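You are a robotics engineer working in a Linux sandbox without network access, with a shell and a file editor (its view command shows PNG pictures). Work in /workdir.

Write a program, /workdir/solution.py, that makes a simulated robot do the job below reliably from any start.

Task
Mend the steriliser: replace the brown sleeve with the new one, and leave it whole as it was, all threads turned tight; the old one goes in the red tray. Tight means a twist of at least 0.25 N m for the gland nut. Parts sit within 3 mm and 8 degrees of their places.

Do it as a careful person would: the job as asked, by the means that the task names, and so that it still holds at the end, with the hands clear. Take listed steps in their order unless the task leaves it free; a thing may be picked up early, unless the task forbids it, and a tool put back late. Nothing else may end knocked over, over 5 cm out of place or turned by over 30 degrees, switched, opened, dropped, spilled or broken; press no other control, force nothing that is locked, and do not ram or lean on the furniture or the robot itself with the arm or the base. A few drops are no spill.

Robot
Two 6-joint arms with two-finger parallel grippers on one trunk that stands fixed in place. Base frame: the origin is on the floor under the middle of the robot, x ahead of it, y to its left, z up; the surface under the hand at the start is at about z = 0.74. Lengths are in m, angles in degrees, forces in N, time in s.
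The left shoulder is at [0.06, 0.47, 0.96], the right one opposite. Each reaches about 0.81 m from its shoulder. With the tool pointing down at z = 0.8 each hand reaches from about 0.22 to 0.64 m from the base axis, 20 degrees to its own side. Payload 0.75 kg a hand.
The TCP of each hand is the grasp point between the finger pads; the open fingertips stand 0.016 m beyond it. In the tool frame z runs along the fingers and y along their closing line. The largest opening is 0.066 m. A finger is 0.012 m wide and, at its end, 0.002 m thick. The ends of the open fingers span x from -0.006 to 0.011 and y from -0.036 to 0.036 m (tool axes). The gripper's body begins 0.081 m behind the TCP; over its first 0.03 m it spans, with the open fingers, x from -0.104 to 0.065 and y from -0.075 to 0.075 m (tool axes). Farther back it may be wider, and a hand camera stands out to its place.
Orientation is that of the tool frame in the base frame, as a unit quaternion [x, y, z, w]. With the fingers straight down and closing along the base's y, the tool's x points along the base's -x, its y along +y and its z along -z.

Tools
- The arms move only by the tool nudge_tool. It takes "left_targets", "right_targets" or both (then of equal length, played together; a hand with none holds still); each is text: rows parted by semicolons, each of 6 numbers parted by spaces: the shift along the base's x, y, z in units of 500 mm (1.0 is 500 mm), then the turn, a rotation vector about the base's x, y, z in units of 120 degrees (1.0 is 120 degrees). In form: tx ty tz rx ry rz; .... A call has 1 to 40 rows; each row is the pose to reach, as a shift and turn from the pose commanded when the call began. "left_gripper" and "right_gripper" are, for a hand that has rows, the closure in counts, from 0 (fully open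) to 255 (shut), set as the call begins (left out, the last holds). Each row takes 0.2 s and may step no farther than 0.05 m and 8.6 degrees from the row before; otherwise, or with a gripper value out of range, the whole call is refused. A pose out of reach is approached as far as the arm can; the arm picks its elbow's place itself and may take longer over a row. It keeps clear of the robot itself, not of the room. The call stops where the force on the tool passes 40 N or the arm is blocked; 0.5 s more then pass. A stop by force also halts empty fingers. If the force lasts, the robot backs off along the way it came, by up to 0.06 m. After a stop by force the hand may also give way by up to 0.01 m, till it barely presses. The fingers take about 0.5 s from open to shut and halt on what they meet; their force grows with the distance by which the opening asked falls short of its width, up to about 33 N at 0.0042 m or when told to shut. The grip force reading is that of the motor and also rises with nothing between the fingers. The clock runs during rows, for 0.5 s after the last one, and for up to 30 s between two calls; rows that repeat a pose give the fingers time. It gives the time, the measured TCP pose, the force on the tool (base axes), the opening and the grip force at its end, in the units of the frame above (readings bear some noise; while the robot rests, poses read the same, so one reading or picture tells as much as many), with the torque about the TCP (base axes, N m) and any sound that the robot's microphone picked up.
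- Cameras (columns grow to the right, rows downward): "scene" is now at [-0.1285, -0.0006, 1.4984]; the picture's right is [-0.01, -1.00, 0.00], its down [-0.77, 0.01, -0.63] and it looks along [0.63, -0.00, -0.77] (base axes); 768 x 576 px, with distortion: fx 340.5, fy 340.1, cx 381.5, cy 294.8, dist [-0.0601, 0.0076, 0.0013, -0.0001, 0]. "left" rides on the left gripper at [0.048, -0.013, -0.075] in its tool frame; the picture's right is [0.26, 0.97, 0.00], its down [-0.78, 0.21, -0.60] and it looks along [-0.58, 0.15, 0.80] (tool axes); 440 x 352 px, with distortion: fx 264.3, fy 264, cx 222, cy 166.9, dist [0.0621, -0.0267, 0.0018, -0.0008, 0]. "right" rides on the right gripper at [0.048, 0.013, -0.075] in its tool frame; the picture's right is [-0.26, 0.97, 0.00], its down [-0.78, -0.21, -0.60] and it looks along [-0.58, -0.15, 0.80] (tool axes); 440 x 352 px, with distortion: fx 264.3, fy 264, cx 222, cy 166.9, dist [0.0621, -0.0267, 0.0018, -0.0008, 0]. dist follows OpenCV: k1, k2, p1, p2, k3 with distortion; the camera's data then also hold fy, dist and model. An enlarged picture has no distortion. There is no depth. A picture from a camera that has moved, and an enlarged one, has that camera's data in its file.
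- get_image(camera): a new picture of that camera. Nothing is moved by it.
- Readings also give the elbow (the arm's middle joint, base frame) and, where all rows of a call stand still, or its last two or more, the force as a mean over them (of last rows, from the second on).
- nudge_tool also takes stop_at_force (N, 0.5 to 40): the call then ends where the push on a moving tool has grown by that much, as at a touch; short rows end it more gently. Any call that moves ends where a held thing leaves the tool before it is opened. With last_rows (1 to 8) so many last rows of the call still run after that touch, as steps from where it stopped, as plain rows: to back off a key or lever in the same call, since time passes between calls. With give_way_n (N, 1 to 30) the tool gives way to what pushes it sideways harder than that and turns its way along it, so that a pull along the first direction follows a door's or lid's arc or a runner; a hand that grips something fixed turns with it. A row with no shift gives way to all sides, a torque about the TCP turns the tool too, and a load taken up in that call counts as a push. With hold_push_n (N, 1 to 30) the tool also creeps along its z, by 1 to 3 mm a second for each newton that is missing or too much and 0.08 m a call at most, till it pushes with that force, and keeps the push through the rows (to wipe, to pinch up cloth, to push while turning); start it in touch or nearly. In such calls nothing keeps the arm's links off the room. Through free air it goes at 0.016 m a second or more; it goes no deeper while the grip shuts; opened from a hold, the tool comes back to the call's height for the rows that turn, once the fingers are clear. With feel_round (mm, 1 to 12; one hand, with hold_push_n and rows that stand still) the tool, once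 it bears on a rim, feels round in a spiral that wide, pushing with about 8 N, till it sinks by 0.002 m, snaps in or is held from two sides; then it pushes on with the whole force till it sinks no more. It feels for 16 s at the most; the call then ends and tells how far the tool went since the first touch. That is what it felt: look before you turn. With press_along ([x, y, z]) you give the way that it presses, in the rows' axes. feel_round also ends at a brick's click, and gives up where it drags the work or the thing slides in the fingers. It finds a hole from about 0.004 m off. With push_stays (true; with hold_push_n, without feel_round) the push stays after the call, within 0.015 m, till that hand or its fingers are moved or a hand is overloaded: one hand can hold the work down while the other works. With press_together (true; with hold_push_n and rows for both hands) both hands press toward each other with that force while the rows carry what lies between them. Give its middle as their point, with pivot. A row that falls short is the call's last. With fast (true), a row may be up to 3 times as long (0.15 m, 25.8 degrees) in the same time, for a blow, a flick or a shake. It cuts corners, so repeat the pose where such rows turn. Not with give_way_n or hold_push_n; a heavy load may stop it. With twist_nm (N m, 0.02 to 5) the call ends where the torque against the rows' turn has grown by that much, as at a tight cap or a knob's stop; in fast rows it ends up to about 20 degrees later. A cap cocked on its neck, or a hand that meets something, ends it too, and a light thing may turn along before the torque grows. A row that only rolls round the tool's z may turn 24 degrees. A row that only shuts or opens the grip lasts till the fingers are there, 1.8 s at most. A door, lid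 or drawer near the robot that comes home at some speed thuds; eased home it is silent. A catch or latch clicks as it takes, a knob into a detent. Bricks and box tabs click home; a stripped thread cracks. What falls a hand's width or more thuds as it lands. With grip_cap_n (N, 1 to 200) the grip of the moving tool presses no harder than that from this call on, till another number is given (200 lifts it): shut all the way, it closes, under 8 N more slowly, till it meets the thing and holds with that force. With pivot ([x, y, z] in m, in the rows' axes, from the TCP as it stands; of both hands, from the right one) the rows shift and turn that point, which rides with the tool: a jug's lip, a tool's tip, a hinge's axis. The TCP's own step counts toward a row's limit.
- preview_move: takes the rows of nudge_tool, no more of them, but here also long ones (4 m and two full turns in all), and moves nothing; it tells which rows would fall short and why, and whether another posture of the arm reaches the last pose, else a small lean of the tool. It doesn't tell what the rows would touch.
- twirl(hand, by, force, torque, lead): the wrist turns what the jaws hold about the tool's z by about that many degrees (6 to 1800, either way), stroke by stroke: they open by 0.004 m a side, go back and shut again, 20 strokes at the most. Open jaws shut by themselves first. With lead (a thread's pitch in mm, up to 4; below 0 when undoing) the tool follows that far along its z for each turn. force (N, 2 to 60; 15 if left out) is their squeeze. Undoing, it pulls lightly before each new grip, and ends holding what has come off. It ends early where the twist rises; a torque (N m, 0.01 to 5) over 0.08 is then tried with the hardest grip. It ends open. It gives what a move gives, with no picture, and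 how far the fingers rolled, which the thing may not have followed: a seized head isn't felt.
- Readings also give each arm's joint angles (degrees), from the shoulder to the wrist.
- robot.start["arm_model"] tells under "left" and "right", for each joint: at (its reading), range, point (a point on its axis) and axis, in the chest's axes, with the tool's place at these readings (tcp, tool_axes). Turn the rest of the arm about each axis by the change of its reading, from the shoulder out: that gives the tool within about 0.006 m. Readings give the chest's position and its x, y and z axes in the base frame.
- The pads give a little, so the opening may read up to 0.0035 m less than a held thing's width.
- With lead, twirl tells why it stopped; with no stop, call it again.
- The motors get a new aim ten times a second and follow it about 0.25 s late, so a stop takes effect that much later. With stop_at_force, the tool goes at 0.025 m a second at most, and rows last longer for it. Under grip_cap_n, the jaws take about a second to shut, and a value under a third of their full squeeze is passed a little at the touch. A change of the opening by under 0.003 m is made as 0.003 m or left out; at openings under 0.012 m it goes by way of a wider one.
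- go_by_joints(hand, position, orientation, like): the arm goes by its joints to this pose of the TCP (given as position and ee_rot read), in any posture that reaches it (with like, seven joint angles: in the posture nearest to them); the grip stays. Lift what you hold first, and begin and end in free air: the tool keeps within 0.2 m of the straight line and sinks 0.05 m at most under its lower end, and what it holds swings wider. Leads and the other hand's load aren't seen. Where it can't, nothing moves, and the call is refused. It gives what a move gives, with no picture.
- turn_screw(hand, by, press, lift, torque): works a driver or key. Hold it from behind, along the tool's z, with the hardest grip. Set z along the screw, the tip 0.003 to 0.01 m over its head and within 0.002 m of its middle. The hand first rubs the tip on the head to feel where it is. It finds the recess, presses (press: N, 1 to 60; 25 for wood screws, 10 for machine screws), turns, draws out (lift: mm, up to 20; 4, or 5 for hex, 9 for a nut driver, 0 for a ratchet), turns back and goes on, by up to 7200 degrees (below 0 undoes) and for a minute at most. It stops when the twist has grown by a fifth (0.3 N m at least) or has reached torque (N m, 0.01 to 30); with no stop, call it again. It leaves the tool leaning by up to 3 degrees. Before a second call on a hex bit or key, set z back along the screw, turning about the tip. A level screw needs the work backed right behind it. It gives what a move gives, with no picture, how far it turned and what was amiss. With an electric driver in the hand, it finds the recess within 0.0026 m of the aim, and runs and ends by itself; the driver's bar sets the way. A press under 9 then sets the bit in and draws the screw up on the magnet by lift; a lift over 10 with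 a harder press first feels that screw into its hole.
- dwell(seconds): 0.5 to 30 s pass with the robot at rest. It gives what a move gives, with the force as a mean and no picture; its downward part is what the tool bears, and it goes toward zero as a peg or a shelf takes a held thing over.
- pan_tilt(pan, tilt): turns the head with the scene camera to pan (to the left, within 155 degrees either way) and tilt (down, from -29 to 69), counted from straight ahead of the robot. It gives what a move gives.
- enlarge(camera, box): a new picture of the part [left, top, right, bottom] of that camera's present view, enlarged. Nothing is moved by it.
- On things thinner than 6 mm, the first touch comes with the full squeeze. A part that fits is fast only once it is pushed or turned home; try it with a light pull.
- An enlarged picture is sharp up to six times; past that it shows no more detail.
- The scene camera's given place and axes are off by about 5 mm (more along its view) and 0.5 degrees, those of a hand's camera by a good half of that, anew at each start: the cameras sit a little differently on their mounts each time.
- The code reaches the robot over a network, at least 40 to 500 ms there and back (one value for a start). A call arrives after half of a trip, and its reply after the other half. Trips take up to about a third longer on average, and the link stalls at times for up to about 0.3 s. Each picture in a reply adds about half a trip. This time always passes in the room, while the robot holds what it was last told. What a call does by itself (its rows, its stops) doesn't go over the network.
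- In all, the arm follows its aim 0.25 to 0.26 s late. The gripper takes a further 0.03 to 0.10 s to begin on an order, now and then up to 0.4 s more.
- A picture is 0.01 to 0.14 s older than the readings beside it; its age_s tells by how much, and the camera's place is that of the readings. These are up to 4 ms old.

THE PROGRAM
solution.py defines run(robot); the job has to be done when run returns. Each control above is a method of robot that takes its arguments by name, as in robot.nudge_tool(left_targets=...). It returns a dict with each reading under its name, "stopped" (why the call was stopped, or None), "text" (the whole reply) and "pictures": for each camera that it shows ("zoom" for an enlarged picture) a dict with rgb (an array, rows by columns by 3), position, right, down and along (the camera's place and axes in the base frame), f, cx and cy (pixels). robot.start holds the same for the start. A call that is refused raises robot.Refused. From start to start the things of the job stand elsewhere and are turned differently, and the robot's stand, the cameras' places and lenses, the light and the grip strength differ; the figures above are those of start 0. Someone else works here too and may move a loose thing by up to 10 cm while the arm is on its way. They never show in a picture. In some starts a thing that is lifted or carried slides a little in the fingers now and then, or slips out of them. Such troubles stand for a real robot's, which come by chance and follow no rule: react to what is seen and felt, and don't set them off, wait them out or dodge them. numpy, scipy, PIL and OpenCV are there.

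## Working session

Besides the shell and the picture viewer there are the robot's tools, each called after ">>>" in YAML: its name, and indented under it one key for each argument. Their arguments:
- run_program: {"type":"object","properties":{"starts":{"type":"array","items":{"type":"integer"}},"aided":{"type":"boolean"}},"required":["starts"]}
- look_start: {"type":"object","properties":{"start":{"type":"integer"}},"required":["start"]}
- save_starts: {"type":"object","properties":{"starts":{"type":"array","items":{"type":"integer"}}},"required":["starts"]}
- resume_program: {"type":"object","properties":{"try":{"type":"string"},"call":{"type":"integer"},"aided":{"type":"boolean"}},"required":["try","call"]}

Start 0 reads:
time: 0.0
left_position: [0.2761, 0.0873, 1.0602]
left_ee_rot: [0.001, 1.0, 0.005, -0.003]
left_ft_force: [0.3, 0.7, -1.2]
left_torque: [-0.01, 0.0, -0.02]
left_opening: 0.066
left_grip_force: 0.1
left_joint angles: [60.5, 16.7, 0.0, 67.6, 0.1, 96.4, 60.4]
left_elbow: [0.131, 0.3449, 1.23]
right_position: [0.3232, -0.144, 1.0599]
right_ee_rot: [-0.001, 1.0, -0.004, -0.005]
right_ft_force: [0.5, -0.4, 1.3]
right_torque: [-0.03, 0.03, -0.01]
right_opening: 0.066
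right_grip_force: 0.0
right_joint angles: [51.0, 12.3, 0.0, 74.0, 0.1, 94.5, 50.9]
right_elbow: [0.137, -0.3748, 1.2401]
chest position: [-0.0001, 0.0001, 0.9599]
chest axes: [[1.0, 0.0, 0.0], [0.0, 1.0, 0.0], [0.0, 0.0, 1.0]]
head pan, tilt: [-0.4, 50.8]
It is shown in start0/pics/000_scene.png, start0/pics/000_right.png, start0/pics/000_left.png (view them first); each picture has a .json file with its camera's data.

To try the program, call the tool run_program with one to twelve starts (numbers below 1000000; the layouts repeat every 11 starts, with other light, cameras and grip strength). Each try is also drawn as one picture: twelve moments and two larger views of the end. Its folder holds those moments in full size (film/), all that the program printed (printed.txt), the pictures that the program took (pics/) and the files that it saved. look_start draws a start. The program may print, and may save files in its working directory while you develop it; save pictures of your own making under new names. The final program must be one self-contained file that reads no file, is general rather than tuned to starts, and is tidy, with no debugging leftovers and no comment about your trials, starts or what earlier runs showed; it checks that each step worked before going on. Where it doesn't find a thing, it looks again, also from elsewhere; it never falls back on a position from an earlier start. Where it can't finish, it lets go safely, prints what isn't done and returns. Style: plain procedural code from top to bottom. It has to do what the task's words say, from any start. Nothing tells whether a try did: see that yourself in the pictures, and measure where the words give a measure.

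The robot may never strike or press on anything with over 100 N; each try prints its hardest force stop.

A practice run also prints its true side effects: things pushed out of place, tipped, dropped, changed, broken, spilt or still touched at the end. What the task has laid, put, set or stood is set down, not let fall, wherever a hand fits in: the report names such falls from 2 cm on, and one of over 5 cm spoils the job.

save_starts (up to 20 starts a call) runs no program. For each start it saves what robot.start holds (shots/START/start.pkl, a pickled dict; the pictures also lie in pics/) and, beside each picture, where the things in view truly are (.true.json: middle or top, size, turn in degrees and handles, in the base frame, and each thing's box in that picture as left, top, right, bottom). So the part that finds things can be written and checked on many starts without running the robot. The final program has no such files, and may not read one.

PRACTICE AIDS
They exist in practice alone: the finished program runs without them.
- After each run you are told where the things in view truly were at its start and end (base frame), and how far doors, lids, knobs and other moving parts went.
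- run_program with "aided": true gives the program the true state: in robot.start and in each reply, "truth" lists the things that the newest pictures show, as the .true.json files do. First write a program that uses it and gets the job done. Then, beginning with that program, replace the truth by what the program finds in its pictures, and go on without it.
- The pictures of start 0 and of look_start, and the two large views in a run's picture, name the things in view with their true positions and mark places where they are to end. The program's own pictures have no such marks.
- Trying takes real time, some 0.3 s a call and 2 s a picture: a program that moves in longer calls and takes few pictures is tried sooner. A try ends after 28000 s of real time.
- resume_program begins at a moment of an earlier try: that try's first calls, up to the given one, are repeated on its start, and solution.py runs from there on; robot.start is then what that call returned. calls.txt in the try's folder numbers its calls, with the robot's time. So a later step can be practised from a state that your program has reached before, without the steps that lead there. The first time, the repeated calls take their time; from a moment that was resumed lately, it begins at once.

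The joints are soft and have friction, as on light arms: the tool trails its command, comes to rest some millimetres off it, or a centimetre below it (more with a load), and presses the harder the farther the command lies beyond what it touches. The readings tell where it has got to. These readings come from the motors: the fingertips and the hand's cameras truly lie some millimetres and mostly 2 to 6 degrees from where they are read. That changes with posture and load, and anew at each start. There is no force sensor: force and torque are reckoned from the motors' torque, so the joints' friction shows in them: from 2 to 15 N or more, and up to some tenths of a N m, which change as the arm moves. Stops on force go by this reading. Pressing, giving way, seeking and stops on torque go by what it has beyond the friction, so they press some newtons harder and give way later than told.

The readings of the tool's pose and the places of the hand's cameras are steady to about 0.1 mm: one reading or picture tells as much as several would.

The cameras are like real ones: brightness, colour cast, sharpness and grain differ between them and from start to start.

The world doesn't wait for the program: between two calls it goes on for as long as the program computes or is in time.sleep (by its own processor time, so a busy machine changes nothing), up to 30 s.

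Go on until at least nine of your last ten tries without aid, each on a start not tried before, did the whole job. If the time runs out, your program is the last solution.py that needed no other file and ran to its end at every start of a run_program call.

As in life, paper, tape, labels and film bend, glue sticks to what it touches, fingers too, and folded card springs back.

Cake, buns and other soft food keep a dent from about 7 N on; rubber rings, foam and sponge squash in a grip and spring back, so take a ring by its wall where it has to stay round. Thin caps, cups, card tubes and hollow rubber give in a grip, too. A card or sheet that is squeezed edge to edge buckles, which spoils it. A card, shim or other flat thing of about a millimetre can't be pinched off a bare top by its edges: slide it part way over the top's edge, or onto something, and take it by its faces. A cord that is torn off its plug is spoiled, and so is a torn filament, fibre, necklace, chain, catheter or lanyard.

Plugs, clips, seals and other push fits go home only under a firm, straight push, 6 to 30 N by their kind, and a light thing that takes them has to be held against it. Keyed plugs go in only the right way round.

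```bash
cd /workdir; ls -laR . | head -50; cat start0/pics/*.json; nproc; free -g; python3 -c "import numpy, scipy, cv2, PIL; print(numpy.__version__, scipy.__version__, cv2.__version__, PIL.__version__)"; python3 --version
```

```text
.:
total 16
drwxr-xr-x  4 agent agent 4096 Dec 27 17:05 .
drwxr-xr-x 22 root  root  4096 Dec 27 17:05 ..
drwxr-xr-x  2 agent agent 4096 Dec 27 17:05 pics
drwxr-xr-x  3 agent agent 4096 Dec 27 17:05 start0

./pics:
total 8
drwxr-xr-x 2 agent agent 4096 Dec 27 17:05 .
drwxr-xr-x 4 agent agent 4096 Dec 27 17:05 ..

./start0:
total 12
drwxr-xr-x 3 agent agent 4096 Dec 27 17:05 .
drwxr-xr-x 4 agent agent 4096 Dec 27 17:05 ..
drwxr-xr-x 2 agent agent 4096 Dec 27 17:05 pics

./start0/pics:
total 944
drwxr-xr-x 2 agent agent   4096 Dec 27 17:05 .
drwxr-xr-x 3 agent agent   4096 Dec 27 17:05 ..
-rw-r--r-- 1 agent agent    273 Jan  1  1970 000_left.json
-rw-r--r-- 1 agent agent 232390 Jan  1  1970 000_left.png
-rw-r--r-- 1 agent agent    278 Jan  1  1970 000_right.json
-rw-r--r-- 1 agent agent 228663 Jan  1  1970 000_right.png
-rw-r--r-- 1 agent agent    277 Jan  1  1970 000_scene.json
-rw-r--r-- 1 agent agent 483119 Jan  1  1970 000_scene.png
{"position": [0.2292, 0.0733, 1.1351], "right": [-0.253, 0.9674, 0.0121], "down": [0.7795, 0.1964, 0.5949], "along": [0.5731, 0.16, -0.8037], "f": 264.3, "cx": 222.0, "cy": 166.9, "fy": 264.0, "dist": [0.0621, -0.0267, 0.0018, -0.0008, 0], "model": "radial", "age_s": 0.02}{"position": [0.2753, -0.1306, 1.1347], "right": [0.2559, 0.9667, -0.01], "down": [0.7808, -0.2005, 0.5917], "along": [0.5699, -0.1593, -0.8061], "f": 264.3, "cx": 222.0, "cy": 166.9, "fy": 264.0, "dist": [0.0621, -0.0267, 0.0018, -0.0008, 0], "model": "radial", "age_s": 0.027}{"position": [-0.1285, -0.0006, 1.4984], "right": [-0.0068, -1.0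, 0.0], "down": [-0.7749, 0.0053, -0.6321], "along": [0.6321, -0.0043, -0.7749], "f": 340.5, "cx": 381.5, "cy": 294.8, "fy": 340.1, "dist": [-0.0601, 0.0076, 0.0013, -0.0001, 0], "model": "radial", "age_s": 0.019}2
               total        used        free      shared  buff/cache   available
Mem:               3           0           3           0           0           3
Swap:              0           0           0
2.3.5 1.16.1 4.12.0 12.3.0
Python 3.13.15
```

View /workdir/start0/pics/000_scene.png

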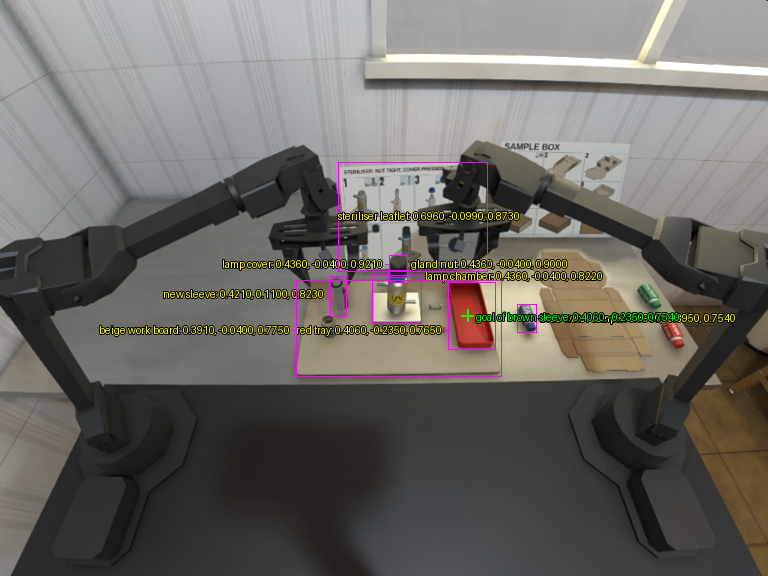

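View /workdir/start0/pics/000_right.png

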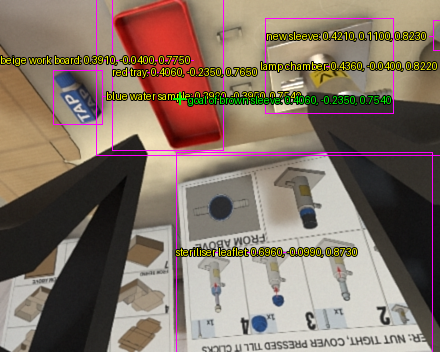

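View /workdir/start0/pics/000_left.png

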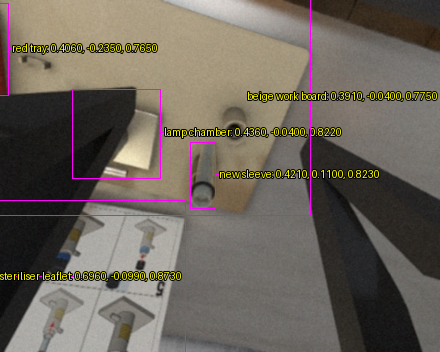

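>>> save_starts:
  starts: [0,1,2,3,4,5,6,7,8,9,10]

```text
shots/0: start.pkl, pics/000_scene.true.json, pics/000_right.true.json, pics/000_left.true.json
shots/1: start.pkl, pics/000_scene.true.json, pics/000_right.true.json, pics/000_left.true.json
shots/2: start.pkl, pics/000_scene.true.json, pics/000_right.true.json, pics/000_left.true.json
shots/3: start.pkl, pics/000_scene.true.json, pics/000_right.true.json, pics/000_left.true.json
shots/4: start.pkl, pics/000_scene.true.json, pics/000_right.true.json, pics/000_left.true.json
shots/5: start.pkl, pics/000_scene.true.json, pics/000_right.true.json, pics/000_left.true.json
shots/6: start.pkl, pics/000_scene.true.json, pics/000_right.true.json, pics/000_left.true.json
shots/7: start.pkl, pics/000_scene.true.json, pics/000_right.true.json, pics/000_left.true.json
shots/8: start.pkl, pics/000_scene.true.json, pics/000_right.true.json, pics/000_left.true.json
shots/9: start.pkl, pics/000_scene.true.json, pics/000_right.true.json, pics/000_left.true.json
shots/10: start.pkl, pics/000_scene.true.json, pics/000_right.true.json, pics/000_left.true.json
```

>>> look_start:
  start: 1

```text
time: 0.0
left_position: [0.2989, 0.1907, 1.1384]
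left_ee_rot: [0.0, 1.0, 0.004, -0.004]
left_ft_force: [0.0, -0.8, 0.4]
left_torque: [-0.01, -0.01, 0.0]
left_opening: 0.0659
left_grip_force: 0.1
left_joint angles: [49.5, 4.3, 0.0, 69.5, 0.0, 106.9, 49.4]
left_elbow: [0.113, 0.408, 1.2551]
right_position: [0.2843, -0.0562, 1.0591]
right_ee_rot: [-0.001, 1.0, -0.005, -0.003]
right_ft_force: [-0.4, 0.5, -0.6]
right_torque: [-0.01, 0.0, 0.04]
right_opening: 0.0659
right_grip_force: 0.0
right_joint angles: [61.6, 24.2, 0.0, 56.3, 0.0, 100.3, 61.4]
right_elbow: [0.1451, -0.314, 1.2092]
chest position: [-0.0002, -0.0, 0.9601]
chest axes: [[1.0, 0.0004, 0.0], [-0.0004, 1.0, 0.0], [0.0, 0.0, 1.0]]
head pan, tilt: [2.1, 53.0]
pictures: runs/002_start1/pics/000_scene.png, runs/002_start1/pics/000_right.png, runs/002_start1/pics/000_left.png
```

```bash
cd /workdir; ls -R shots/0 runs; cat shots/0/pics/000_scene.true.json; echo; python3 -c "
import pickle
d=pickle.load(open('shots/0/start.pkl','rb'))
for k,v in d.items():
    if k=='pictures':
        for c,p in v.items(): print(c,{a:(b if a!='rgb' else b.shape) for a,b in p.items()})
    else: print(repr(k),':',v)
"
```

```text
runs:
002_start1

runs/002_start1:
pics

runs/002_start1/pics:
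000_left.json
000_left.png
000_right.json
000_right.png
000_scene.json
000_scene.png

shots/0:
pics
start.pkl

shots/0/pics:
000_left.json
000_left.png
000_left.true.json
000_right.json
000_right.png
000_right.true.json
000_scene.json
000_scene.png
000_scene.true.json
{"time_s": 0.0, "things": [{"name": "new sleeve", "centre": [0.421, 0.11, 0.823], "size": [0.031, 0.031, 0.146], "yaw": -56.0, "tilt": 0, "foot_top_z": [0.75, 0.896], "box": [330, 276, 346, 316]}, {"name": "gland nut", "centre": [0.436, -0.04, 0.9], "size": [0.046, 0.046, 0.026], "yaw": -90.0, "tilt": 0, "foot_top_z": [0.887, 0.913], "box": [388, 270, 407, 282]}, {"name": "lamp cover", "centre": [0.436, -0.04, 0.921], "size": [0.042, 0.042, 0.033], "yaw": -90.0, "tilt": 0, "foot_top_z": [0.904, 0.937], "box": [389, 255, 407, 277]}, {"name": "scrap", "top": [0.406, -0.235, 0.754], "size": [0.084, 0.194], "yaw": -90.0}, {"name": "lamp chamber", "centre": [0.436, -0.04, 0.822], "size": [0.13, 0.1, 0.145], "yaw": -90.0, "tilt": 0, "foot_top_z": [0.75, 0.895], "box": [372, 275, 421, 323]}, {"name": "red tray", "centre": [0.406, -0.235, 0.765], "size": [0.09, 0.2, 0.03], "yaw": -90.0, "tilt": 0, "foot_top_z": [0.75, 0.78], "box": [448, 282, 495, 349]}, {"name": "beige work board", "centre": [0.391, -0.04, 0.775], "size": [0.5, 0.3, 0.07], "yaw": -90.0, "tilt": 0, "foot_top_z": [0.74, 0.81], "box": [296, 280, 501, 376]}, {"name": "blue water sample", "centre": [0.396, -0.395, 0.754], "size": [0.075, 0.028, 0.028], "yaw": -178.0, "tilt": 0, "foot_top_z": [0.74, 0.768], "box": [517, 304, 536, 332]}, {"name": "steriliser leaflet", "centre": [0.696, -0.099, 0.873], "size": [0.42, 0.193, 0.265], "yaw": -86.0, "tilt": 0, "foot_top_z": [0.74, 1.005], "box": [338, 162, 487, 271]}]}
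'stopped' : None
'text' : time: 0.0
left_position: [0.2761, 0.0873, 1.0602]
left_ee_rot: [0.001, 1.0, 0.005, -0.003]
left_ft_force: [0.3, 0.7, -1.2]
left_torque: [-0.01, 0.0, -0.02]
left_opening: 0.066
left_grip_force: 0.1
left_joint angles: [60.5, 16.7, 0.0, 67.6, 0.1, 96.4, 60.4]
left_elbow: [0.131, 0.3449, 1.23]
right_position: [0.3232, -0.144, 1.0599]
right_ee_rot: [-0.001, 1.0, -0.004, -0.005]
right_ft_force: [0.5, -0.4, 1.3]
right_torque: [-0.03, 0.03, -0.01]
right_opening: 0.066
right_grip_force: 0.0
right_joint angles: [51.0, 12.3, 0.0, 74.0, 0.1, 94.5, 50.9]
right_elbow: [0.137, -0.3748, 1.2401]
chest position: [-0.0001, 0.0001, 0.9599]
chest axes: [[1.0, 0.0, 0.0], [0.0, 1.0, 0.0], [0.0, 0.0, 1.0]]
head pan, tilt: [-0.4, 50.8]
'time' : 0.0
'left_position' : [0.2761, 0.0873, 1.0602]
'left_ee_rot' : [0.001, 1.0, 0.005, -0.003]
'left_ft_force' : [0.3, 0.7, -1.2]
'left_torque' : [-0.01, 0.0, -0.02]
'left_opening' : 0.066
'left_grip_force' : 0.1
'left_joint angles' : [60.5, 16.7, 0.0, 67.6, 0.1, 96.4, 60.4]
'left_elbow' : [0.131, 0.3449, 1.23]
'right_position' : [0.3232, -0.144, 1.0599]
'right_ee_rot' : [-0.001, 1.0, -0.004, -0.005]
'right_ft_force' : [0.5, -0.4, 1.3]
'right_torque' : [-0.03, 0.03, -0.01]
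'right_opening' : 0.066
'right_grip_force' : 0.0
'right_joint angles' : [51.0, 12.3, 0.0, 74.0, 0.1, 94.5, 50.9]
'right_elbow' : [0.137, -0.3748, 1.2401]
'chest position' : [-0.0001, 0.0001, 0.9599]
'chest axes' : [[1.0, 0.0, 0.0], [0.0, 1.0, 0.0], [0.0, 0.0, 1.0]]
'head pan, tilt' : [-0.4, 50.8]
scene {'position': array([-1.2850e-01, -6.0000e-04,  1.4984e+00]), 'right': array([-0.0068, -1.    ,  0.    ]), 'down': array([-0.7749,  0.0053, -0.6321]), 'along': array([ 0.6321, -0.0043, -0.7749]), 'f': 340.5, 'cx': 381.5, 'cy': 294.8, 'fy': 340.1, 'dist': array([-0.0601,  0.0076,  0.0013, -0.0001,  0.    ]), 'model': 'radial', 'age_s': 0.019, 'rgb': (576, 768, 3)}
right {'position': array([ 0.2753, -0.1306,  1.1347]), 'right': array([ 0.2559,  0.9667, -0.01  ]), 'down': array([ 0.7808, -0.2005,  0.5917]), 'along': array([ 0.5699, -0.1593, -0.8061]), 'f': 264.3, 'cx': 222.0, 'cy': 166.9, 'fy': 264.0, 'dist': array([ 0.0621, -0.0267,  0.0018, -0.0008,  0.    ]), 'model': 'radial', 'age_s': 0.027, 'rgb': (352, 440, 3)}
left {'position': array([0.2292, 0.0733, 1.1351]), 'right': array([-0.253 ,  0.9674,  0.0121]), 'down': array([0.7795, 0.1964, 0.5949]), 'along': array([ 0.5731,  0.16  , -0.8037]), 'f': 264.3, 'cx': 222.0, 'cy': 166.9, 'fy': 264.0, 'dist': array([ 0.0621, -0.0267,  0.0018, -0.0008,  0.    ]), 'model': 'radial', 'age_s': 0.02, 'rgb': (352, 440, 3)}
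'arm_model' : {'left': {'at': [60.49, 16.71, 0.0, 67.63, 0.07, 96.38, 60.37], 'range': [[-175.0, 175.0], [-104.0, 70.0], [0.0, 0.0], [2.0, 178.0], [-175.0, 175.0], [-105.0, 126.0], [-175.0, 175.0]], 'point': [[0.06, 0.47, -0.048], [0.06, 0.47, 0.0], [0.06, 0.47, 0.0], [0.1306, 0.3453, 0.2702], [0.2286, 0.1721, 0.2899], [0.2776, 0.0855, 0.2998], [0.2769, 0.0866, 0.1951]], 'axis': [[0.0, 0.0, -1.0], [0.8703, 0.4925, 0.0], [0.0, 0.0, 0.0], [0.8703, 0.4925, 0.0], [-0.4901, 0.8661, -0.0986], [0.8704, 0.4924, -0.0012], [0.0072, -0.0104, 0.9999]], 'slides': [False, False, False, False, False, False, False], 'tcp': [0.2762, 0.0875, 0.1001], 'tool_axes': [[-1.0, 0.0015, 0.0064], [0.0016, 0.9999, 0.0104], [-0.0064, 0.0104, -0.9999]]}, 'right': {'at': [51.01, 12.34, 0.0, 73.98, 0.15, 94.46, 50.9], 'range': [[-175.0, 175.0], [-104.0, 70.0], [0.0, 0.0], [2.0, 178.0], [-175.0, 175.0], [-105.0, 126.0], [-175.0, 175.0]], 'point': [[0.06, -0.47, -0.0481], [0.06, -0.47, 0.0], [0.06, -0.47, 0.0], [0.1369, -0.375, 0.2803], [0.2625, -0.2198, 0.2932], [0.3253, -0.1423, 0.2996], [0.3242, -0.1432, 0.1949]], 'axis': [[0.0, 0.0, 1.0], [-0.7772, 0.6293, 0.0], [0.0, 0.0, 0.0], [-0.7772, 0.6293, 0.0], [0.628, 0.7756, 0.0642], [-0.7773, 0.6291, 0.0025], [-0.0105, -0.0089, -0.9999]], 'slides': [False, False, False, False, False, False, False], 'tcp': [0.3233, -0.1441, 0.0999], 'tool_axes': [[-1.0, -0.0012, 0.0097], [-0.0013, 1.0, -0.0089], [-0.0097, -0.0089, -0.9999]]}}
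```

View /workdir/runs/002_start1/pics/000_scene.png

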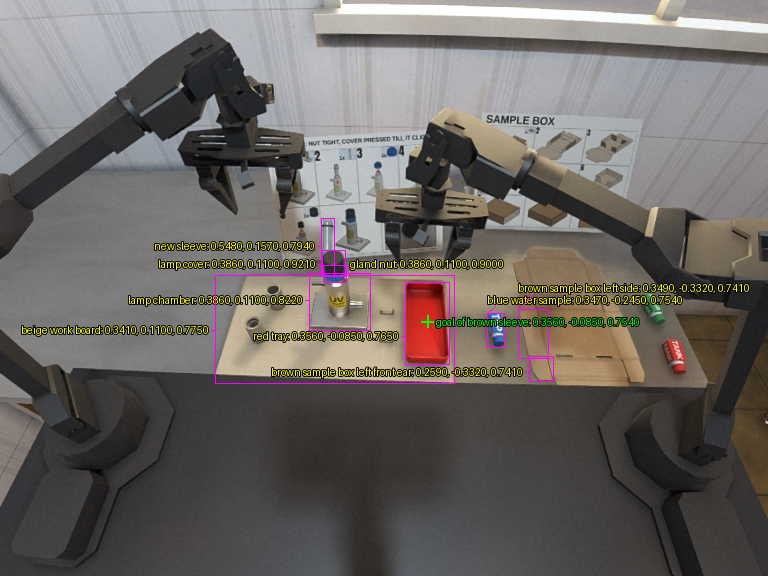

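```bash
cd /workdir; python3 -c "
import json,pickle
import numpy as np, cv2
for s in range(11):
    print('---',s)
    seen={}
    for c in ['scene','left','right']:
        for t in json.load(open(f'shots/{s}/pics/000_{c}.true.json'))['things']:
            seen[t['name']]=t
    for n,t in seen.items():
        if 'box' in n: continue
        print('  ',n,{k:v for k,v in t.items() if k not in('name','box')})
    d=pickle.load(open(f'shots/{s}/start.pkl','rb'))
    print('  L',d['left_position'],'R',d['right_position'],d['head pan, tilt'])
ims=[]
for s in range(11):
    d=pickle.load(open(f'shots/{s}/start.pkl','rb'))
    im=d['pictures']['scene']['rgb'][130:400,130:650,::-1].copy()
    cv2.putText(im,str(s),(5,25),0,1,(0,0,255),2)
    ims.append(cv2.resize(im,None,fx=1.4,fy=1.4,interpolation=cv2.INTER_CUBIC))
ims.append(ims[0]*0)
cv2.imwrite('pics/all_a.png',np.vstack([np.hstack(ims[i:i+2]) for i in range(0,6,2)]))
cv2.imwrite('pics/all_b.png',np.vstack([np.hstack(ims[i:i+2]) for i in range(6,12,2)]))
"
```

```text
--- 0
   new sleeve {'centre': [0.421, 0.11, 0.823], 'size': [0.031, 0.031, 0.146], 'yaw': -56.0, 'tilt': 0, 'foot_top_z': [0.75, 0.896]}
   gland nut {'centre': [0.436, -0.04, 0.9], 'size': [0.046, 0.046, 0.026], 'yaw': -90.0, 'tilt': 0, 'foot_top_z': [0.887, 0.913]}
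   lamp cover {'centre': [0.436, -0.04, 0.921], 'size': [0.042, 0.042, 0.033], 'yaw': -90.0, 'tilt': 0, 'foot_top_z': [0.904, 0.937]}
   scrap {'top': [0.406, -0.235, 0.754], 'size': [0.084, 0.194], 'yaw': -90.0}
   lamp chamber {'centre': [0.436, -0.04, 0.822], 'size': [0.13, 0.1, 0.145], 'yaw': -90.0, 'tilt': 0, 'foot_top_z': [0.75, 0.895]}
   red tray {'centre': [0.406, -0.235, 0.765], 'size': [0.09, 0.2, 0.03], 'yaw': -90.0, 'tilt': 0, 'foot_top_z': [0.75, 0.78]}
   beige work board {'centre': [0.391, -0.04, 0.775], 'size': [0.5, 0.3, 0.07], 'yaw': -90.0, 'tilt': 0, 'foot_top_z': [0.74, 0.81]}
   blue water sample {'centre': [0.396, -0.395, 0.754], 'size': [0.075, 0.028, 0.028], 'yaw': -178.0, 'tilt': 0, 'foot_top_z': [0.74, 0.768]}
   steriliser leaflet {'centre': [0.696, -0.099, 0.873], 'size': [0.42, 0.193, 0.265], 'yaw': -86.0, 'tilt': 0, 'foot_top_z': [0.74, 1.005]}
  L [0.2761, 0.0873, 1.0602] R [0.3232, -0.144, 1.0599] [-0.4, 50.8]
--- 1
   new sleeve {'centre': [0.548, 0.157, 0.794], 'size': [0.031, 0.031, 0.146], 'yaw': 67.0, 'tilt': 47, 'foot_top_z': [0.729, 0.86]}
   gland nut {'centre': [0.386, 0.11, 0.9], 'size': [0.046, 0.046, 0.026], 'yaw': -90.0, 'tilt': 0, 'foot_top_z': [0.887, 0.913]}
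   lamp cover {'centre': [0.386, 0.11, 0.921], 'size': [0.042, 0.042, 0.033], 'yaw': -90.0, 'tilt': 0, 'foot_top_z': [0.904, 0.937]}
   scrap {'top': [0.356, -0.085, 0.754], 'size': [0.084, 0.194], 'yaw': -90.0}
   red tray {'centre': [0.356, -0.085, 0.765], 'size': [0.09, 0.2, 0.03], 'yaw': -90.0, 'tilt': 0, 'foot_top_z': [0.75, 0.78]}
   lamp chamber {'centre': [0.386, 0.11, 0.822], 'size': [0.13, 0.1, 0.145], 'yaw': -90.0, 'tilt': 0, 'foot_top_z': [0.75, 0.895]}
   beige work board {'centre': [0.341, 0.11, 0.775], 'size': [0.5, 0.3, 0.07], 'yaw': -90.0, 'tilt': 0, 'foot_top_z': [0.74, 0.81]}
   blue water sample {'centre': [0.347, -0.245, 0.754], 'size': [0.075, 0.028, 0.028], 'yaw': -178.0, 'tilt': 0, 'foot_top_z': [0.74, 0.768]}
  L [0.2989, 0.1907, 1.1384] R [0.2843, -0.0562, 1.0591] [2.1, 53.0]
--- 2
   new sleeve {'centre': [0.538, 0.267, 0.823], 'size': [0.031, 0.031, 0.146], 'yaw': 131.0, 'tilt': 0, 'foot_top_z': [0.75, 0.896]}
   gland nut {'centre': [0.436, 0.16, 0.9], 'size': [0.046, 0.046, 0.026], 'yaw': -90.0, 'tilt': 0, 'foot_top_z': [0.887, 0.913]}
   lamp cover {'centre': [0.436, 0.16, 0.921], 'size': [0.042, 0.042, 0.033], 'yaw': -90.0, 'tilt': 0, 'foot_top_z': [0.904, 0.937]}
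   scrap {'top': [0.406, -0.035, 0.754], 'size': [0.084, 0.194], 'yaw': -90.0}
   lamp chamber {'centre': [0.436, 0.16, 0.822], 'size': [0.13, 0.1, 0.145], 'yaw': -90.0, 'tilt': 0, 'foot_top_z': [0.75, 0.895]}
   red tray {'centre': [0.406, -0.035, 0.765], 'size': [0.09, 0.2, 0.03], 'yaw': -90.0, 'tilt': 0, 'foot_top_z': [0.75, 0.78]}
   beige work board {'centre': [0.391, 0.16, 0.775], 'size': [0.5, 0.3, 0.07], 'yaw': -90.0, 'tilt': 0, 'foot_top_z': [0.74, 0.81]}
   blue water sample {'centre': [0.396, -0.195, 0.754], 'size': [0.075, 0.028, 0.028], 'yaw': -178.0, 'tilt': 0, 'foot_top_z': [0.74, 0.768]}
   steriliser leaflet {'centre': [0.706, 0.232, 0.873], 'size': [0.42, 0.193, 0.265], 'yaw': -88.0, 'tilt': 0, 'foot_top_z': [0.74, 1.005]}
  L [0.3961, 0.3111, 1.0611] R [0.2865, -0.0445, 1.0594] [9.1, 54.2]
--- 3
   new sleeve {'centre': [0.406, 0.173, 0.823], 'size': [0.031, 0.031, 0.146], 'yaw': 124.0, 'tilt': 0, 'foot_top_z': [0.75, 0.896]}
   gland nut {'centre': [0.436, 0.06, 0.9], 'size': [0.046, 0.046, 0.026], 'yaw': -90.0, 'tilt': 0, 'foot_top_z': [0.887, 0.913]}
   lamp cover {'centre': [0.436, 0.06, 0.921], 'size': [0.042, 0.042, 0.033], 'yaw': -90.0, 'tilt': 0, 'foot_top_z': [0.904, 0.937]}
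   scrap {'top': [0.406, -0.135, 0.754], 'size': [0.084, 0.194], 'yaw': -90.0}
   lamp chamber {'centre': [0.436, 0.06, 0.822], 'size': [0.13, 0.1, 0.145], 'yaw': -90.0, 'tilt': 0, 'foot_top_z': [0.75, 0.895]}
   red tray {'centre': [0.406, -0.135, 0.765], 'size': [0.09, 0.2, 0.03], 'yaw': -90.0, 'tilt': 0, 'foot_top_z': [0.75, 0.78]}
   beige work board {'centre': [0.391, 0.06, 0.775], 'size': [0.5, 0.3, 0.07], 'yaw': -90.0, 'tilt': 0, 'foot_top_z': [0.74, 0.81]}
   blue water sample {'centre': [0.396, -0.295, 0.754], 'size': [0.075, 0.028, 0.028], 'yaw': -178.0, 'tilt': 0, 'foot_top_z': [0.74, 0.768]}
  L [0.3068, 0.1778, 1.0616] R [0.2838, -0.0573, 1.0598] [7.6, 49.0]
--- 4
   new sleeve {'centre': [0.412, 0.214, 0.823], 'size': [0.031, 0.031, 0.146], 'yaw': -66.0, 'tilt': 0, 'foot_top_z': [0.75, 0.896]}
   gland nut {'centre': [0.436, 0.06, 0.9], 'size': [0.046, 0.046, 0.026], 'yaw': -90.0, 'tilt': 0, 'foot_top_z': [0.887, 0.913]}
   lamp cover {'centre': [0.436, 0.06, 0.921], 'size': [0.042, 0.042, 0.033], 'yaw': -90.0, 'tilt': 0, 'foot_top_z': [0.904, 0.937]}
   scrap {'top': [0.406, -0.135, 0.754], 'size': [0.084, 0.194], 'yaw': -90.0}
   red tray {'centre': [0.406, -0.135, 0.765], 'size': [0.09, 0.2, 0.03], 'yaw': -90.0, 'tilt': 0, 'foot_top_z': [0.75, 0.78]}
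   lamp chamber {'centre': [0.436, 0.06, 0.822], 'size': [0.13, 0.1, 0.145], 'yaw': -90.0, 'tilt': 0, 'foot_top_z': [0.75, 0.895]}
   beige work board {'centre': [0.391, 0.06, 0.775], 'size': [0.5, 0.3, 0.07], 'yaw': -90.0, 'tilt': 0, 'foot_top_z': [0.74, 0.81]}
   blue water sample {'centre': [0.397, -0.295, 0.754], 'size': [0.075, 0.028, 0.028], 'yaw': -178.0, 'tilt': 0, 'foot_top_z': [0.74, 0.768]}
  L [0.31, 0.1725, 1.1041] R [0.2769, -0.0853, 1.0602] [-1.8, 42.9]
--- 5
   new sleeve {'centre': [0.385, 0.185, 0.823], 'size': [0.031, 0.031, 0.146], 'yaw': 47.0, 'tilt': 0, 'foot_top_z': [0.75, 0.896]}
   gland nut {'centre': [0.386, 0.01, 0.9], 'size': [0.046, 0.046, 0.026], 'yaw': -90.0, 'tilt': 0, 'foot_top_z': [0.887, 0.913]}
   lamp cover {'centre': [0.386, 0.01, 0.921], 'size': [0.042, 0.042, 0.033], 'yaw': -90.0, 'tilt': 0, 'foot_top_z': [0.904, 0.937]}
   scrap {'top': [0.356, -0.185, 0.754], 'size': [0.084, 0.194], 'yaw': -90.0}
   lamp chamber {'centre': [0.386, 0.01, 0.822], 'size': [0.13, 0.1, 0.145], 'yaw': -90.0, 'tilt': 0, 'foot_top_z': [0.75, 0.895]}
   red tray {'centre': [0.356, -0.185, 0.765], 'size': [0.09, 0.2, 0.03], 'yaw': -90.0, 'tilt': 0, 'foot_top_z': [0.75, 0.78]}
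   beige work board {'centre': [0.341, 0.01, 0.775], 'size': [0.5, 0.3, 0.07], 'yaw': -90.0, 'tilt': 0, 'foot_top_z': [0.74, 0.81]}
   blue water sample {'centre': [0.346, -0.345, 0.754], 'size': [0.075, 0.028, 0.028], 'yaw': -178.0, 'tilt': 0, 'foot_top_z': [0.74, 0.768]}
  L [0.2701, 0.1055, 1.1134] R [0.2661, -0.1153, 1.1094] [4.7, 55.5]
--- 6
   new sleeve {'centre': [0.528, 0.211, 0.823], 'size': [0.031, 0.031, 0.146], 'yaw': -168.0, 'tilt': 0, 'foot_top_z': [0.75, 0.896]}
   gland nut {'centre': [0.486, 0.11, 0.9], 'size': [0.046, 0.046, 0.026], 'yaw': -90.0, 'tilt': 0, 'foot_top_z': [0.887, 0.913]}
   lamp cover {'centre': [0.486, 0.11, 0.921], 'size': [0.042, 0.042, 0.033], 'yaw': -90.0, 'tilt': 0, 'foot_top_z': [0.904, 0.937]}
   scrap {'top': [0.456, -0.085, 0.754], 'size': [0.084, 0.194], 'yaw': -90.0}
   lamp chamber {'centre': [0.486, 0.11, 0.822], 'size': [0.13, 0.1, 0.145], 'yaw': -90.0, 'tilt': 0, 'foot_top_z': [0.75, 0.895]}
   red tray {'centre': [0.456, -0.085, 0.765], 'size': [0.09, 0.2, 0.03], 'yaw': -90.0, 'tilt': 0, 'foot_top_z': [0.75, 0.78]}
   beige work board {'centre': [0.441, 0.11, 0.775], 'size': [0.5, 0.3, 0.07], 'yaw': -90.0, 'tilt': 0, 'foot_top_z': [0.74, 0.81]}
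   blue water sample {'centre': [0.447, -0.245, 0.754], 'size': [0.075, 0.028, 0.028], 'yaw': -178.0, 'tilt': 0, 'foot_top_z': [0.74, 0.768]}
  L [0.3428, 0.2408, 1.0605] R [0.2865, -0.0444, 1.0591] [0.6, 50.5]
--- 7
   new sleeve {'centre': [0.536, 0.099, 0.823], 'size': [0.031, 0.031, 0.146], 'yaw': -94.0, 'tilt': 0, 'foot_top_z': [0.75, 0.896]}
   gland nut {'centre': [0.436, 0.11, 0.9], 'size': [0.046, 0.046, 0.026], 'yaw': -90.0, 'tilt': 0, 'foot_top_z': [0.887, 0.913]}
   lamp cover {'centre': [0.436, 0.11, 0.921], 'size': [0.042, 0.042, 0.033], 'yaw': -90.0, 'tilt': 0, 'foot_top_z': [0.904, 0.937]}
   scrap {'top': [0.406, -0.085, 0.754], 'size': [0.084, 0.194], 'yaw': -90.0}
   lamp chamber {'centre': [0.436, 0.11, 0.822], 'size': [0.13, 0.1, 0.145], 'yaw': -90.0, 'tilt': 0, 'foot_top_z': [0.75, 0.895]}
   red tray {'centre': [0.406, -0.085, 0.765], 'size': [0.09, 0.2, 0.03], 'yaw': -90.0, 'tilt': 0, 'foot_top_z': [0.75, 0.78]}
   beige work board {'centre': [0.391, 0.11, 0.775], 'size': [0.5, 0.3, 0.07], 'yaw': -90.0, 'tilt': 0, 'foot_top_z': [0.74, 0.81]}
   blue water sample {'centre': [0.396, -0.245, 0.754], 'size': [0.075, 0.028, 0.028], 'yaw': -178.0, 'tilt': 0, 'foot_top_z': [0.74, 0.768]}
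   steriliser leaflet {'centre': [0.684, 0.183, 0.873], 'size': [0.42, 0.193, 0.265], 'yaw': -89.0, 'tilt': 0, 'foot_top_z': [0.74, 1.005]}
  L [0.3599, 0.2131, 1.0606] R [0.2874, -0.0387, 1.0596] [17.0, 51.9]
--- 8
   new sleeve {'centre': [0.453, 0.202, 0.823], 'size': [0.031, 0.031, 0.146], 'yaw': -141.0, 'tilt': 0, 'foot_top_z': [0.75, 0.896]}
   gland nut {'centre': [0.436, -0.04, 0.9], 'size': [0.046, 0.046, 0.026], 'yaw': -90.0, 'tilt': 0, 'foot_top_z': [0.887, 0.913]}
   lamp cover {'centre': [0.436, -0.04, 0.921], 'size': [0.042, 0.042, 0.033], 'yaw': -90.0, 'tilt': 0, 'foot_top_z': [0.904, 0.937]}
   scrap {'top': [0.406, -0.235, 0.754], 'size': [0.084, 0.194], 'yaw': -90.0}
   lamp chamber {'centre': [0.436, -0.04, 0.822], 'size': [0.13, 0.1, 0.145], 'yaw': -90.0, 'tilt': 0, 'foot_top_z': [0.75, 0.895]}
   red tray {'centre': [0.406, -0.235, 0.765], 'size': [0.09, 0.2, 0.03], 'yaw': -90.0, 'tilt': 0, 'foot_top_z': [0.75, 0.78]}
   beige work board {'centre': [0.391, -0.04, 0.775], 'size': [0.5, 0.3, 0.07], 'yaw': -90.0, 'tilt': 0, 'foot_top_z': [0.74, 0.81]}
   blue water sample {'centre': [0.396, -0.395, 0.754], 'size': [0.075, 0.028, 0.028], 'yaw': -178.0, 'tilt': 0, 'foot_top_z': [0.74, 0.768]}
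  L [0.2735, 0.0966, 1.0605] R [0.3128, -0.1657, 1.0613] [-0.4, 42.8]
--- 9
   new sleeve {'centre': [0.3, -0.035, 0.823], 'size': [0.031, 0.031, 0.146], 'yaw': -90.0, 'tilt': 0, 'foot_top_z': [0.75, 0.896]}
   gland nut {'centre': [0.386, 0.01, 0.9], 'size': [0.046, 0.046, 0.026], 'yaw': -90.0, 'tilt': 0, 'foot_top_z': [0.887, 0.913]}
   lamp cover {'centre': [0.386, 0.01, 0.921], 'size': [0.042, 0.042, 0.033], 'yaw': -90.0, 'tilt': 0, 'foot_top_z': [0.904, 0.937]}
   scrap {'top': [0.356, -0.185, 0.754], 'size': [0.084, 0.194], 'yaw': -90.0}
   lamp chamber {'centre': [0.386, 0.01, 0.822], 'size': [0.13, 0.1, 0.145], 'yaw': -90.0, 'tilt': 0, 'foot_top_z': [0.75, 0.895]}
   beige work board {'centre': [0.341, 0.01, 0.775], 'size': [0.5, 0.3, 0.07], 'yaw': -90.0, 'tilt': 0, 'foot_top_z': [0.74, 0.81]}
   red tray {'centre': [0.356, -0.185, 0.765], 'size': [0.09, 0.2, 0.03], 'yaw': -90.0, 'tilt': 0, 'foot_top_z': [0.75, 0.78]}
   blue water sample {'centre': [0.346, -0.345, 0.754], 'size': [0.075, 0.028, 0.028], 'yaw': -178.0, 'tilt': 0, 'foot_top_z': [0.74, 0.768]}
  L [0.2791, 0.0803, 1.0918] R [0.3001, -0.188, 1.1274] [0.9, 54.9]
--- 10
   new sleeve {'centre': [0.339, 0.062, 0.823], 'size': [0.031, 0.031, 0.146], 'yaw': 97.0, 'tilt': 0, 'foot_top_z': [0.75, 0.896]}
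   gland nut {'centre': [0.436, 0.06, 0.9], 'size': [0.046, 0.046, 0.026], 'yaw': -90.0, 'tilt': 0, 'foot_top_z': [0.887, 0.913]}
   lamp cover {'centre': [0.436, 0.06, 0.921], 'size': [0.042, 0.042, 0.033], 'yaw': -90.0, 'tilt': 0, 'foot_top_z': [0.904, 0.937]}
   scrap {'top': [0.406, -0.135, 0.754], 'size': [0.084, 0.194], 'yaw': -90.0}
   lamp chamber {'centre': [0.436, 0.06, 0.822], 'size': [0.13, 0.1, 0.145], 'yaw': -90.0, 'tilt': 0, 'foot_top_z': [0.75, 0.895]}
   red tray {'centre': [0.406, -0.135, 0.765], 'size': [0.09, 0.2, 0.03], 'yaw': -90.0, 'tilt': 0, 'foot_top_z': [0.75, 0.78]}
   beige work board {'centre': [0.391, 0.06, 0.775], 'size': [0.5, 0.3, 0.07], 'yaw': -90.0, 'tilt': 0, 'foot_top_z': [0.74, 0.81]}
   blue water sample {'centre': [0.397, -0.295, 0.754], 'size': [0.075, 0.028, 0.028], 'yaw': -178.0, 'tilt': 0, 'foot_top_z': [0.74, 0.768]}
  L [0.312, 0.1678, 1.0602] R [0.28, -0.0756, 1.06] [-20.5, 62.8]
```

View /workdir/pics/all_a.png

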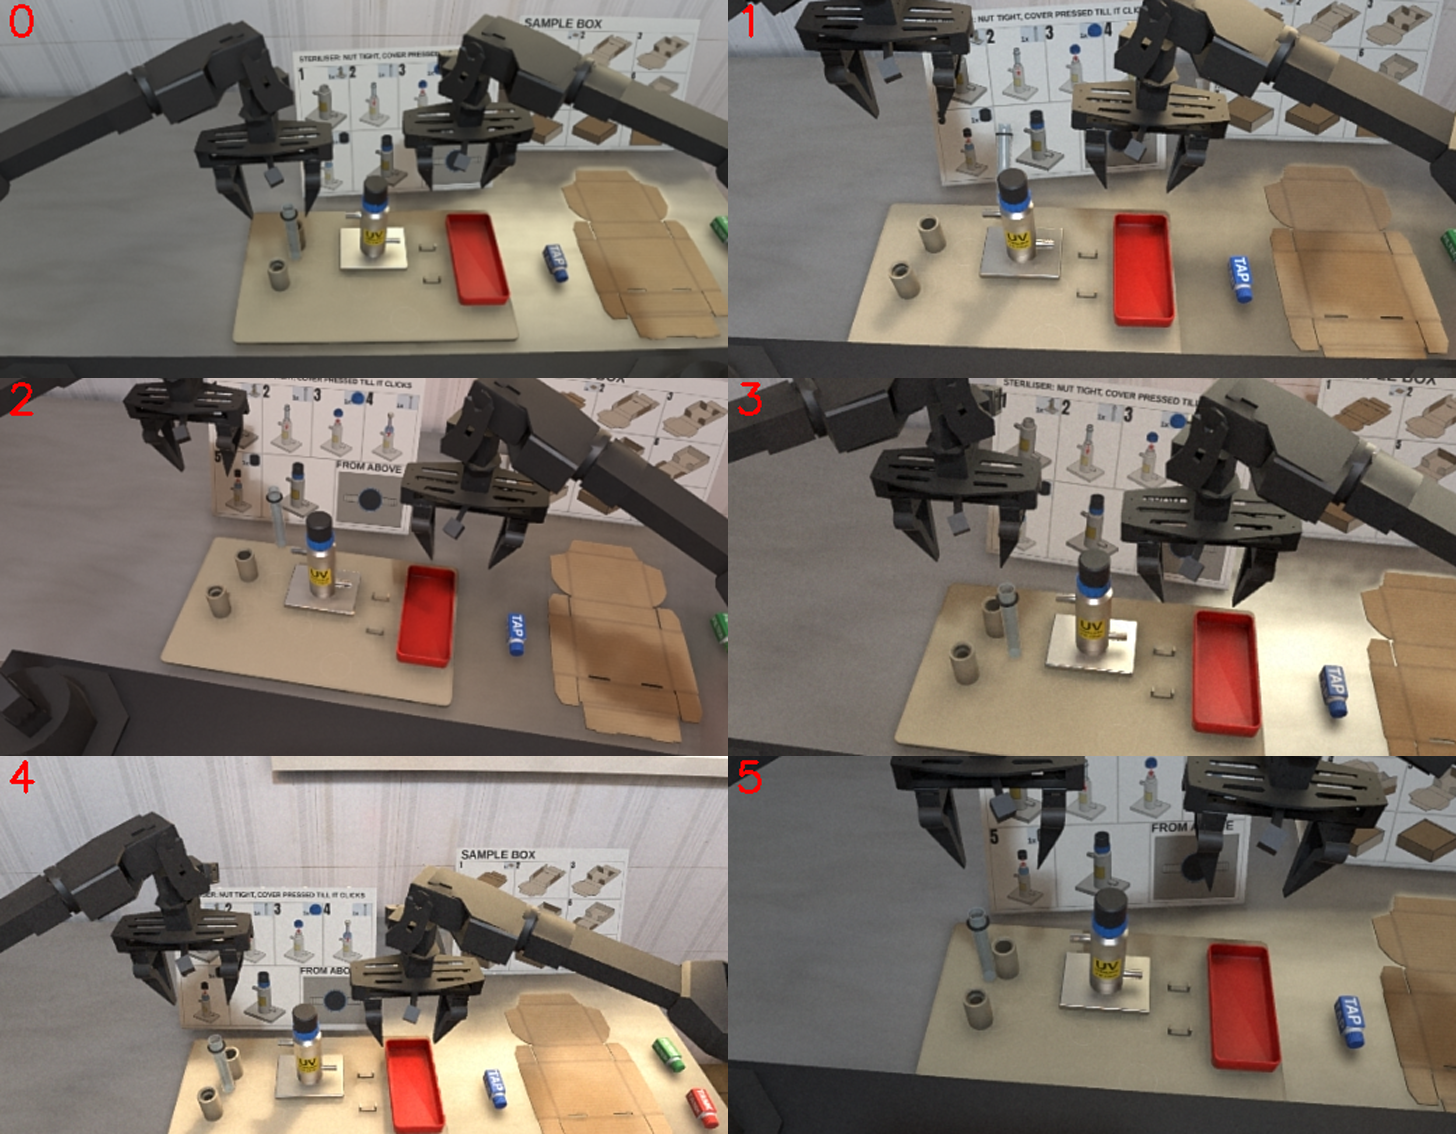

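View /workdir/pics/all_b.png

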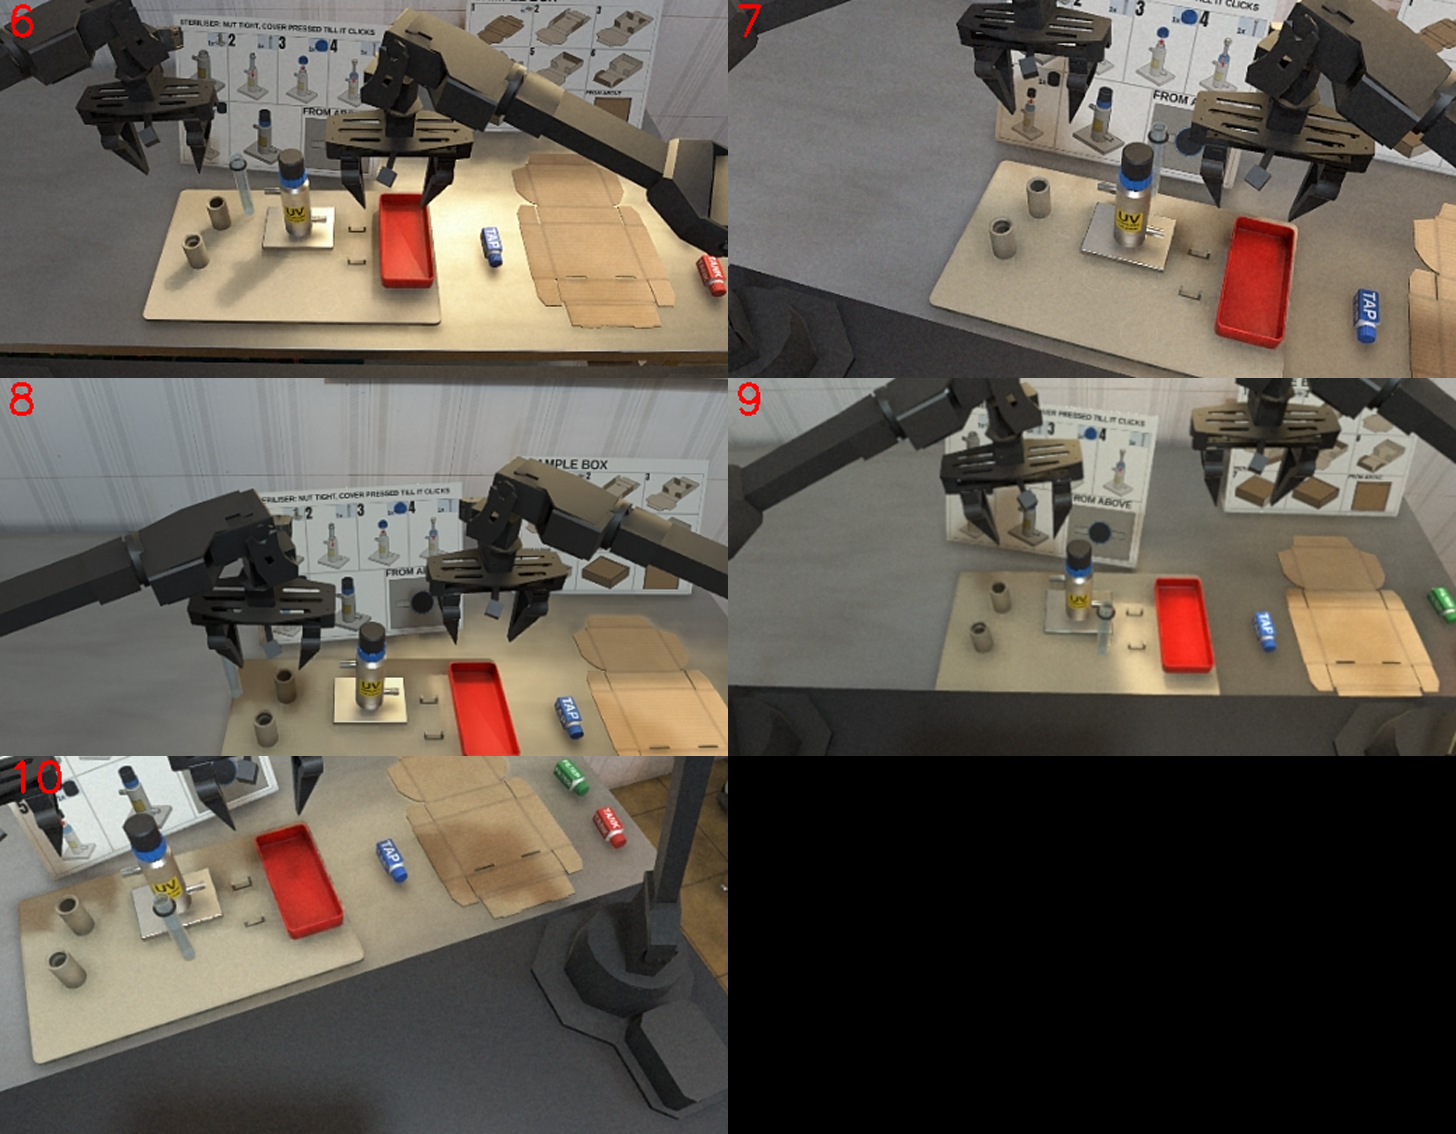

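```bash
cd /workdir; cat > solution.py <<'EOF'
import numpy as np
from PIL import Image
def rows(d,n):
    return ';'.join(' '.join(f'{v*(i+1)/n/0.5:.5f}' for v in d)+' 0 0 0' for i in range(n))
def proj(p,P):
    d=np.array(P)-p['position']; z=d@p['along']
    return p['cx']+p['f']*(d@p['right'])/z, p['cy']+p['f']*(d@p['down'])/z
def run(robot):
    r=robot.nudge_tool(left_targets=rows([0.0,0.3,0.0],10),right_targets=rows([0,-0.3,0],10))
    print(r['text']); print(r.keys(), r['pictures'].keys())
    r=robot.pan_tilt(pan=0,tilt=42)
    print(r['text']); print(r.keys(), r['pictures'].keys())
    r=robot.get_image(camera='scene')
    print(r['text']); print(r.keys(), r['pictures'].keys())
    p=r['pictures']['scene']
    T={t['name']:t for t in r['truth']['things']} if isinstance(r['truth'],dict) else None
    print(r['truth'])
    for nm,P,w in [('leaf',[0.696,-0.099,0.873],85),('leaf1',[0.70,0.0,0.92],45),('leaf2',[0.70,-0.2,0.92],45),('leaf3',[0.68,-0.05,0.81],45),('st',[0.436,-0.04,0.85],50),('sl',[0.421,0.11,0.82],50),('cr',[0.4,-0.17,0.76],50)]:
        u,v=proj(p,P)
        z=robot.enlarge(camera='scene',box=[int(u-w),int(v-w*.75),int(u+w),int(v+w*.75)])
        print(z['text'][-300:]); q=z['pictures']['zoom']; print({a:(b if a!='rgb' else b.shape) for a,b in q.items()})
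        Image.fromarray(q['rgb']).save(f'z_{nm}.png')
EOF
```

```text
(no output)
```

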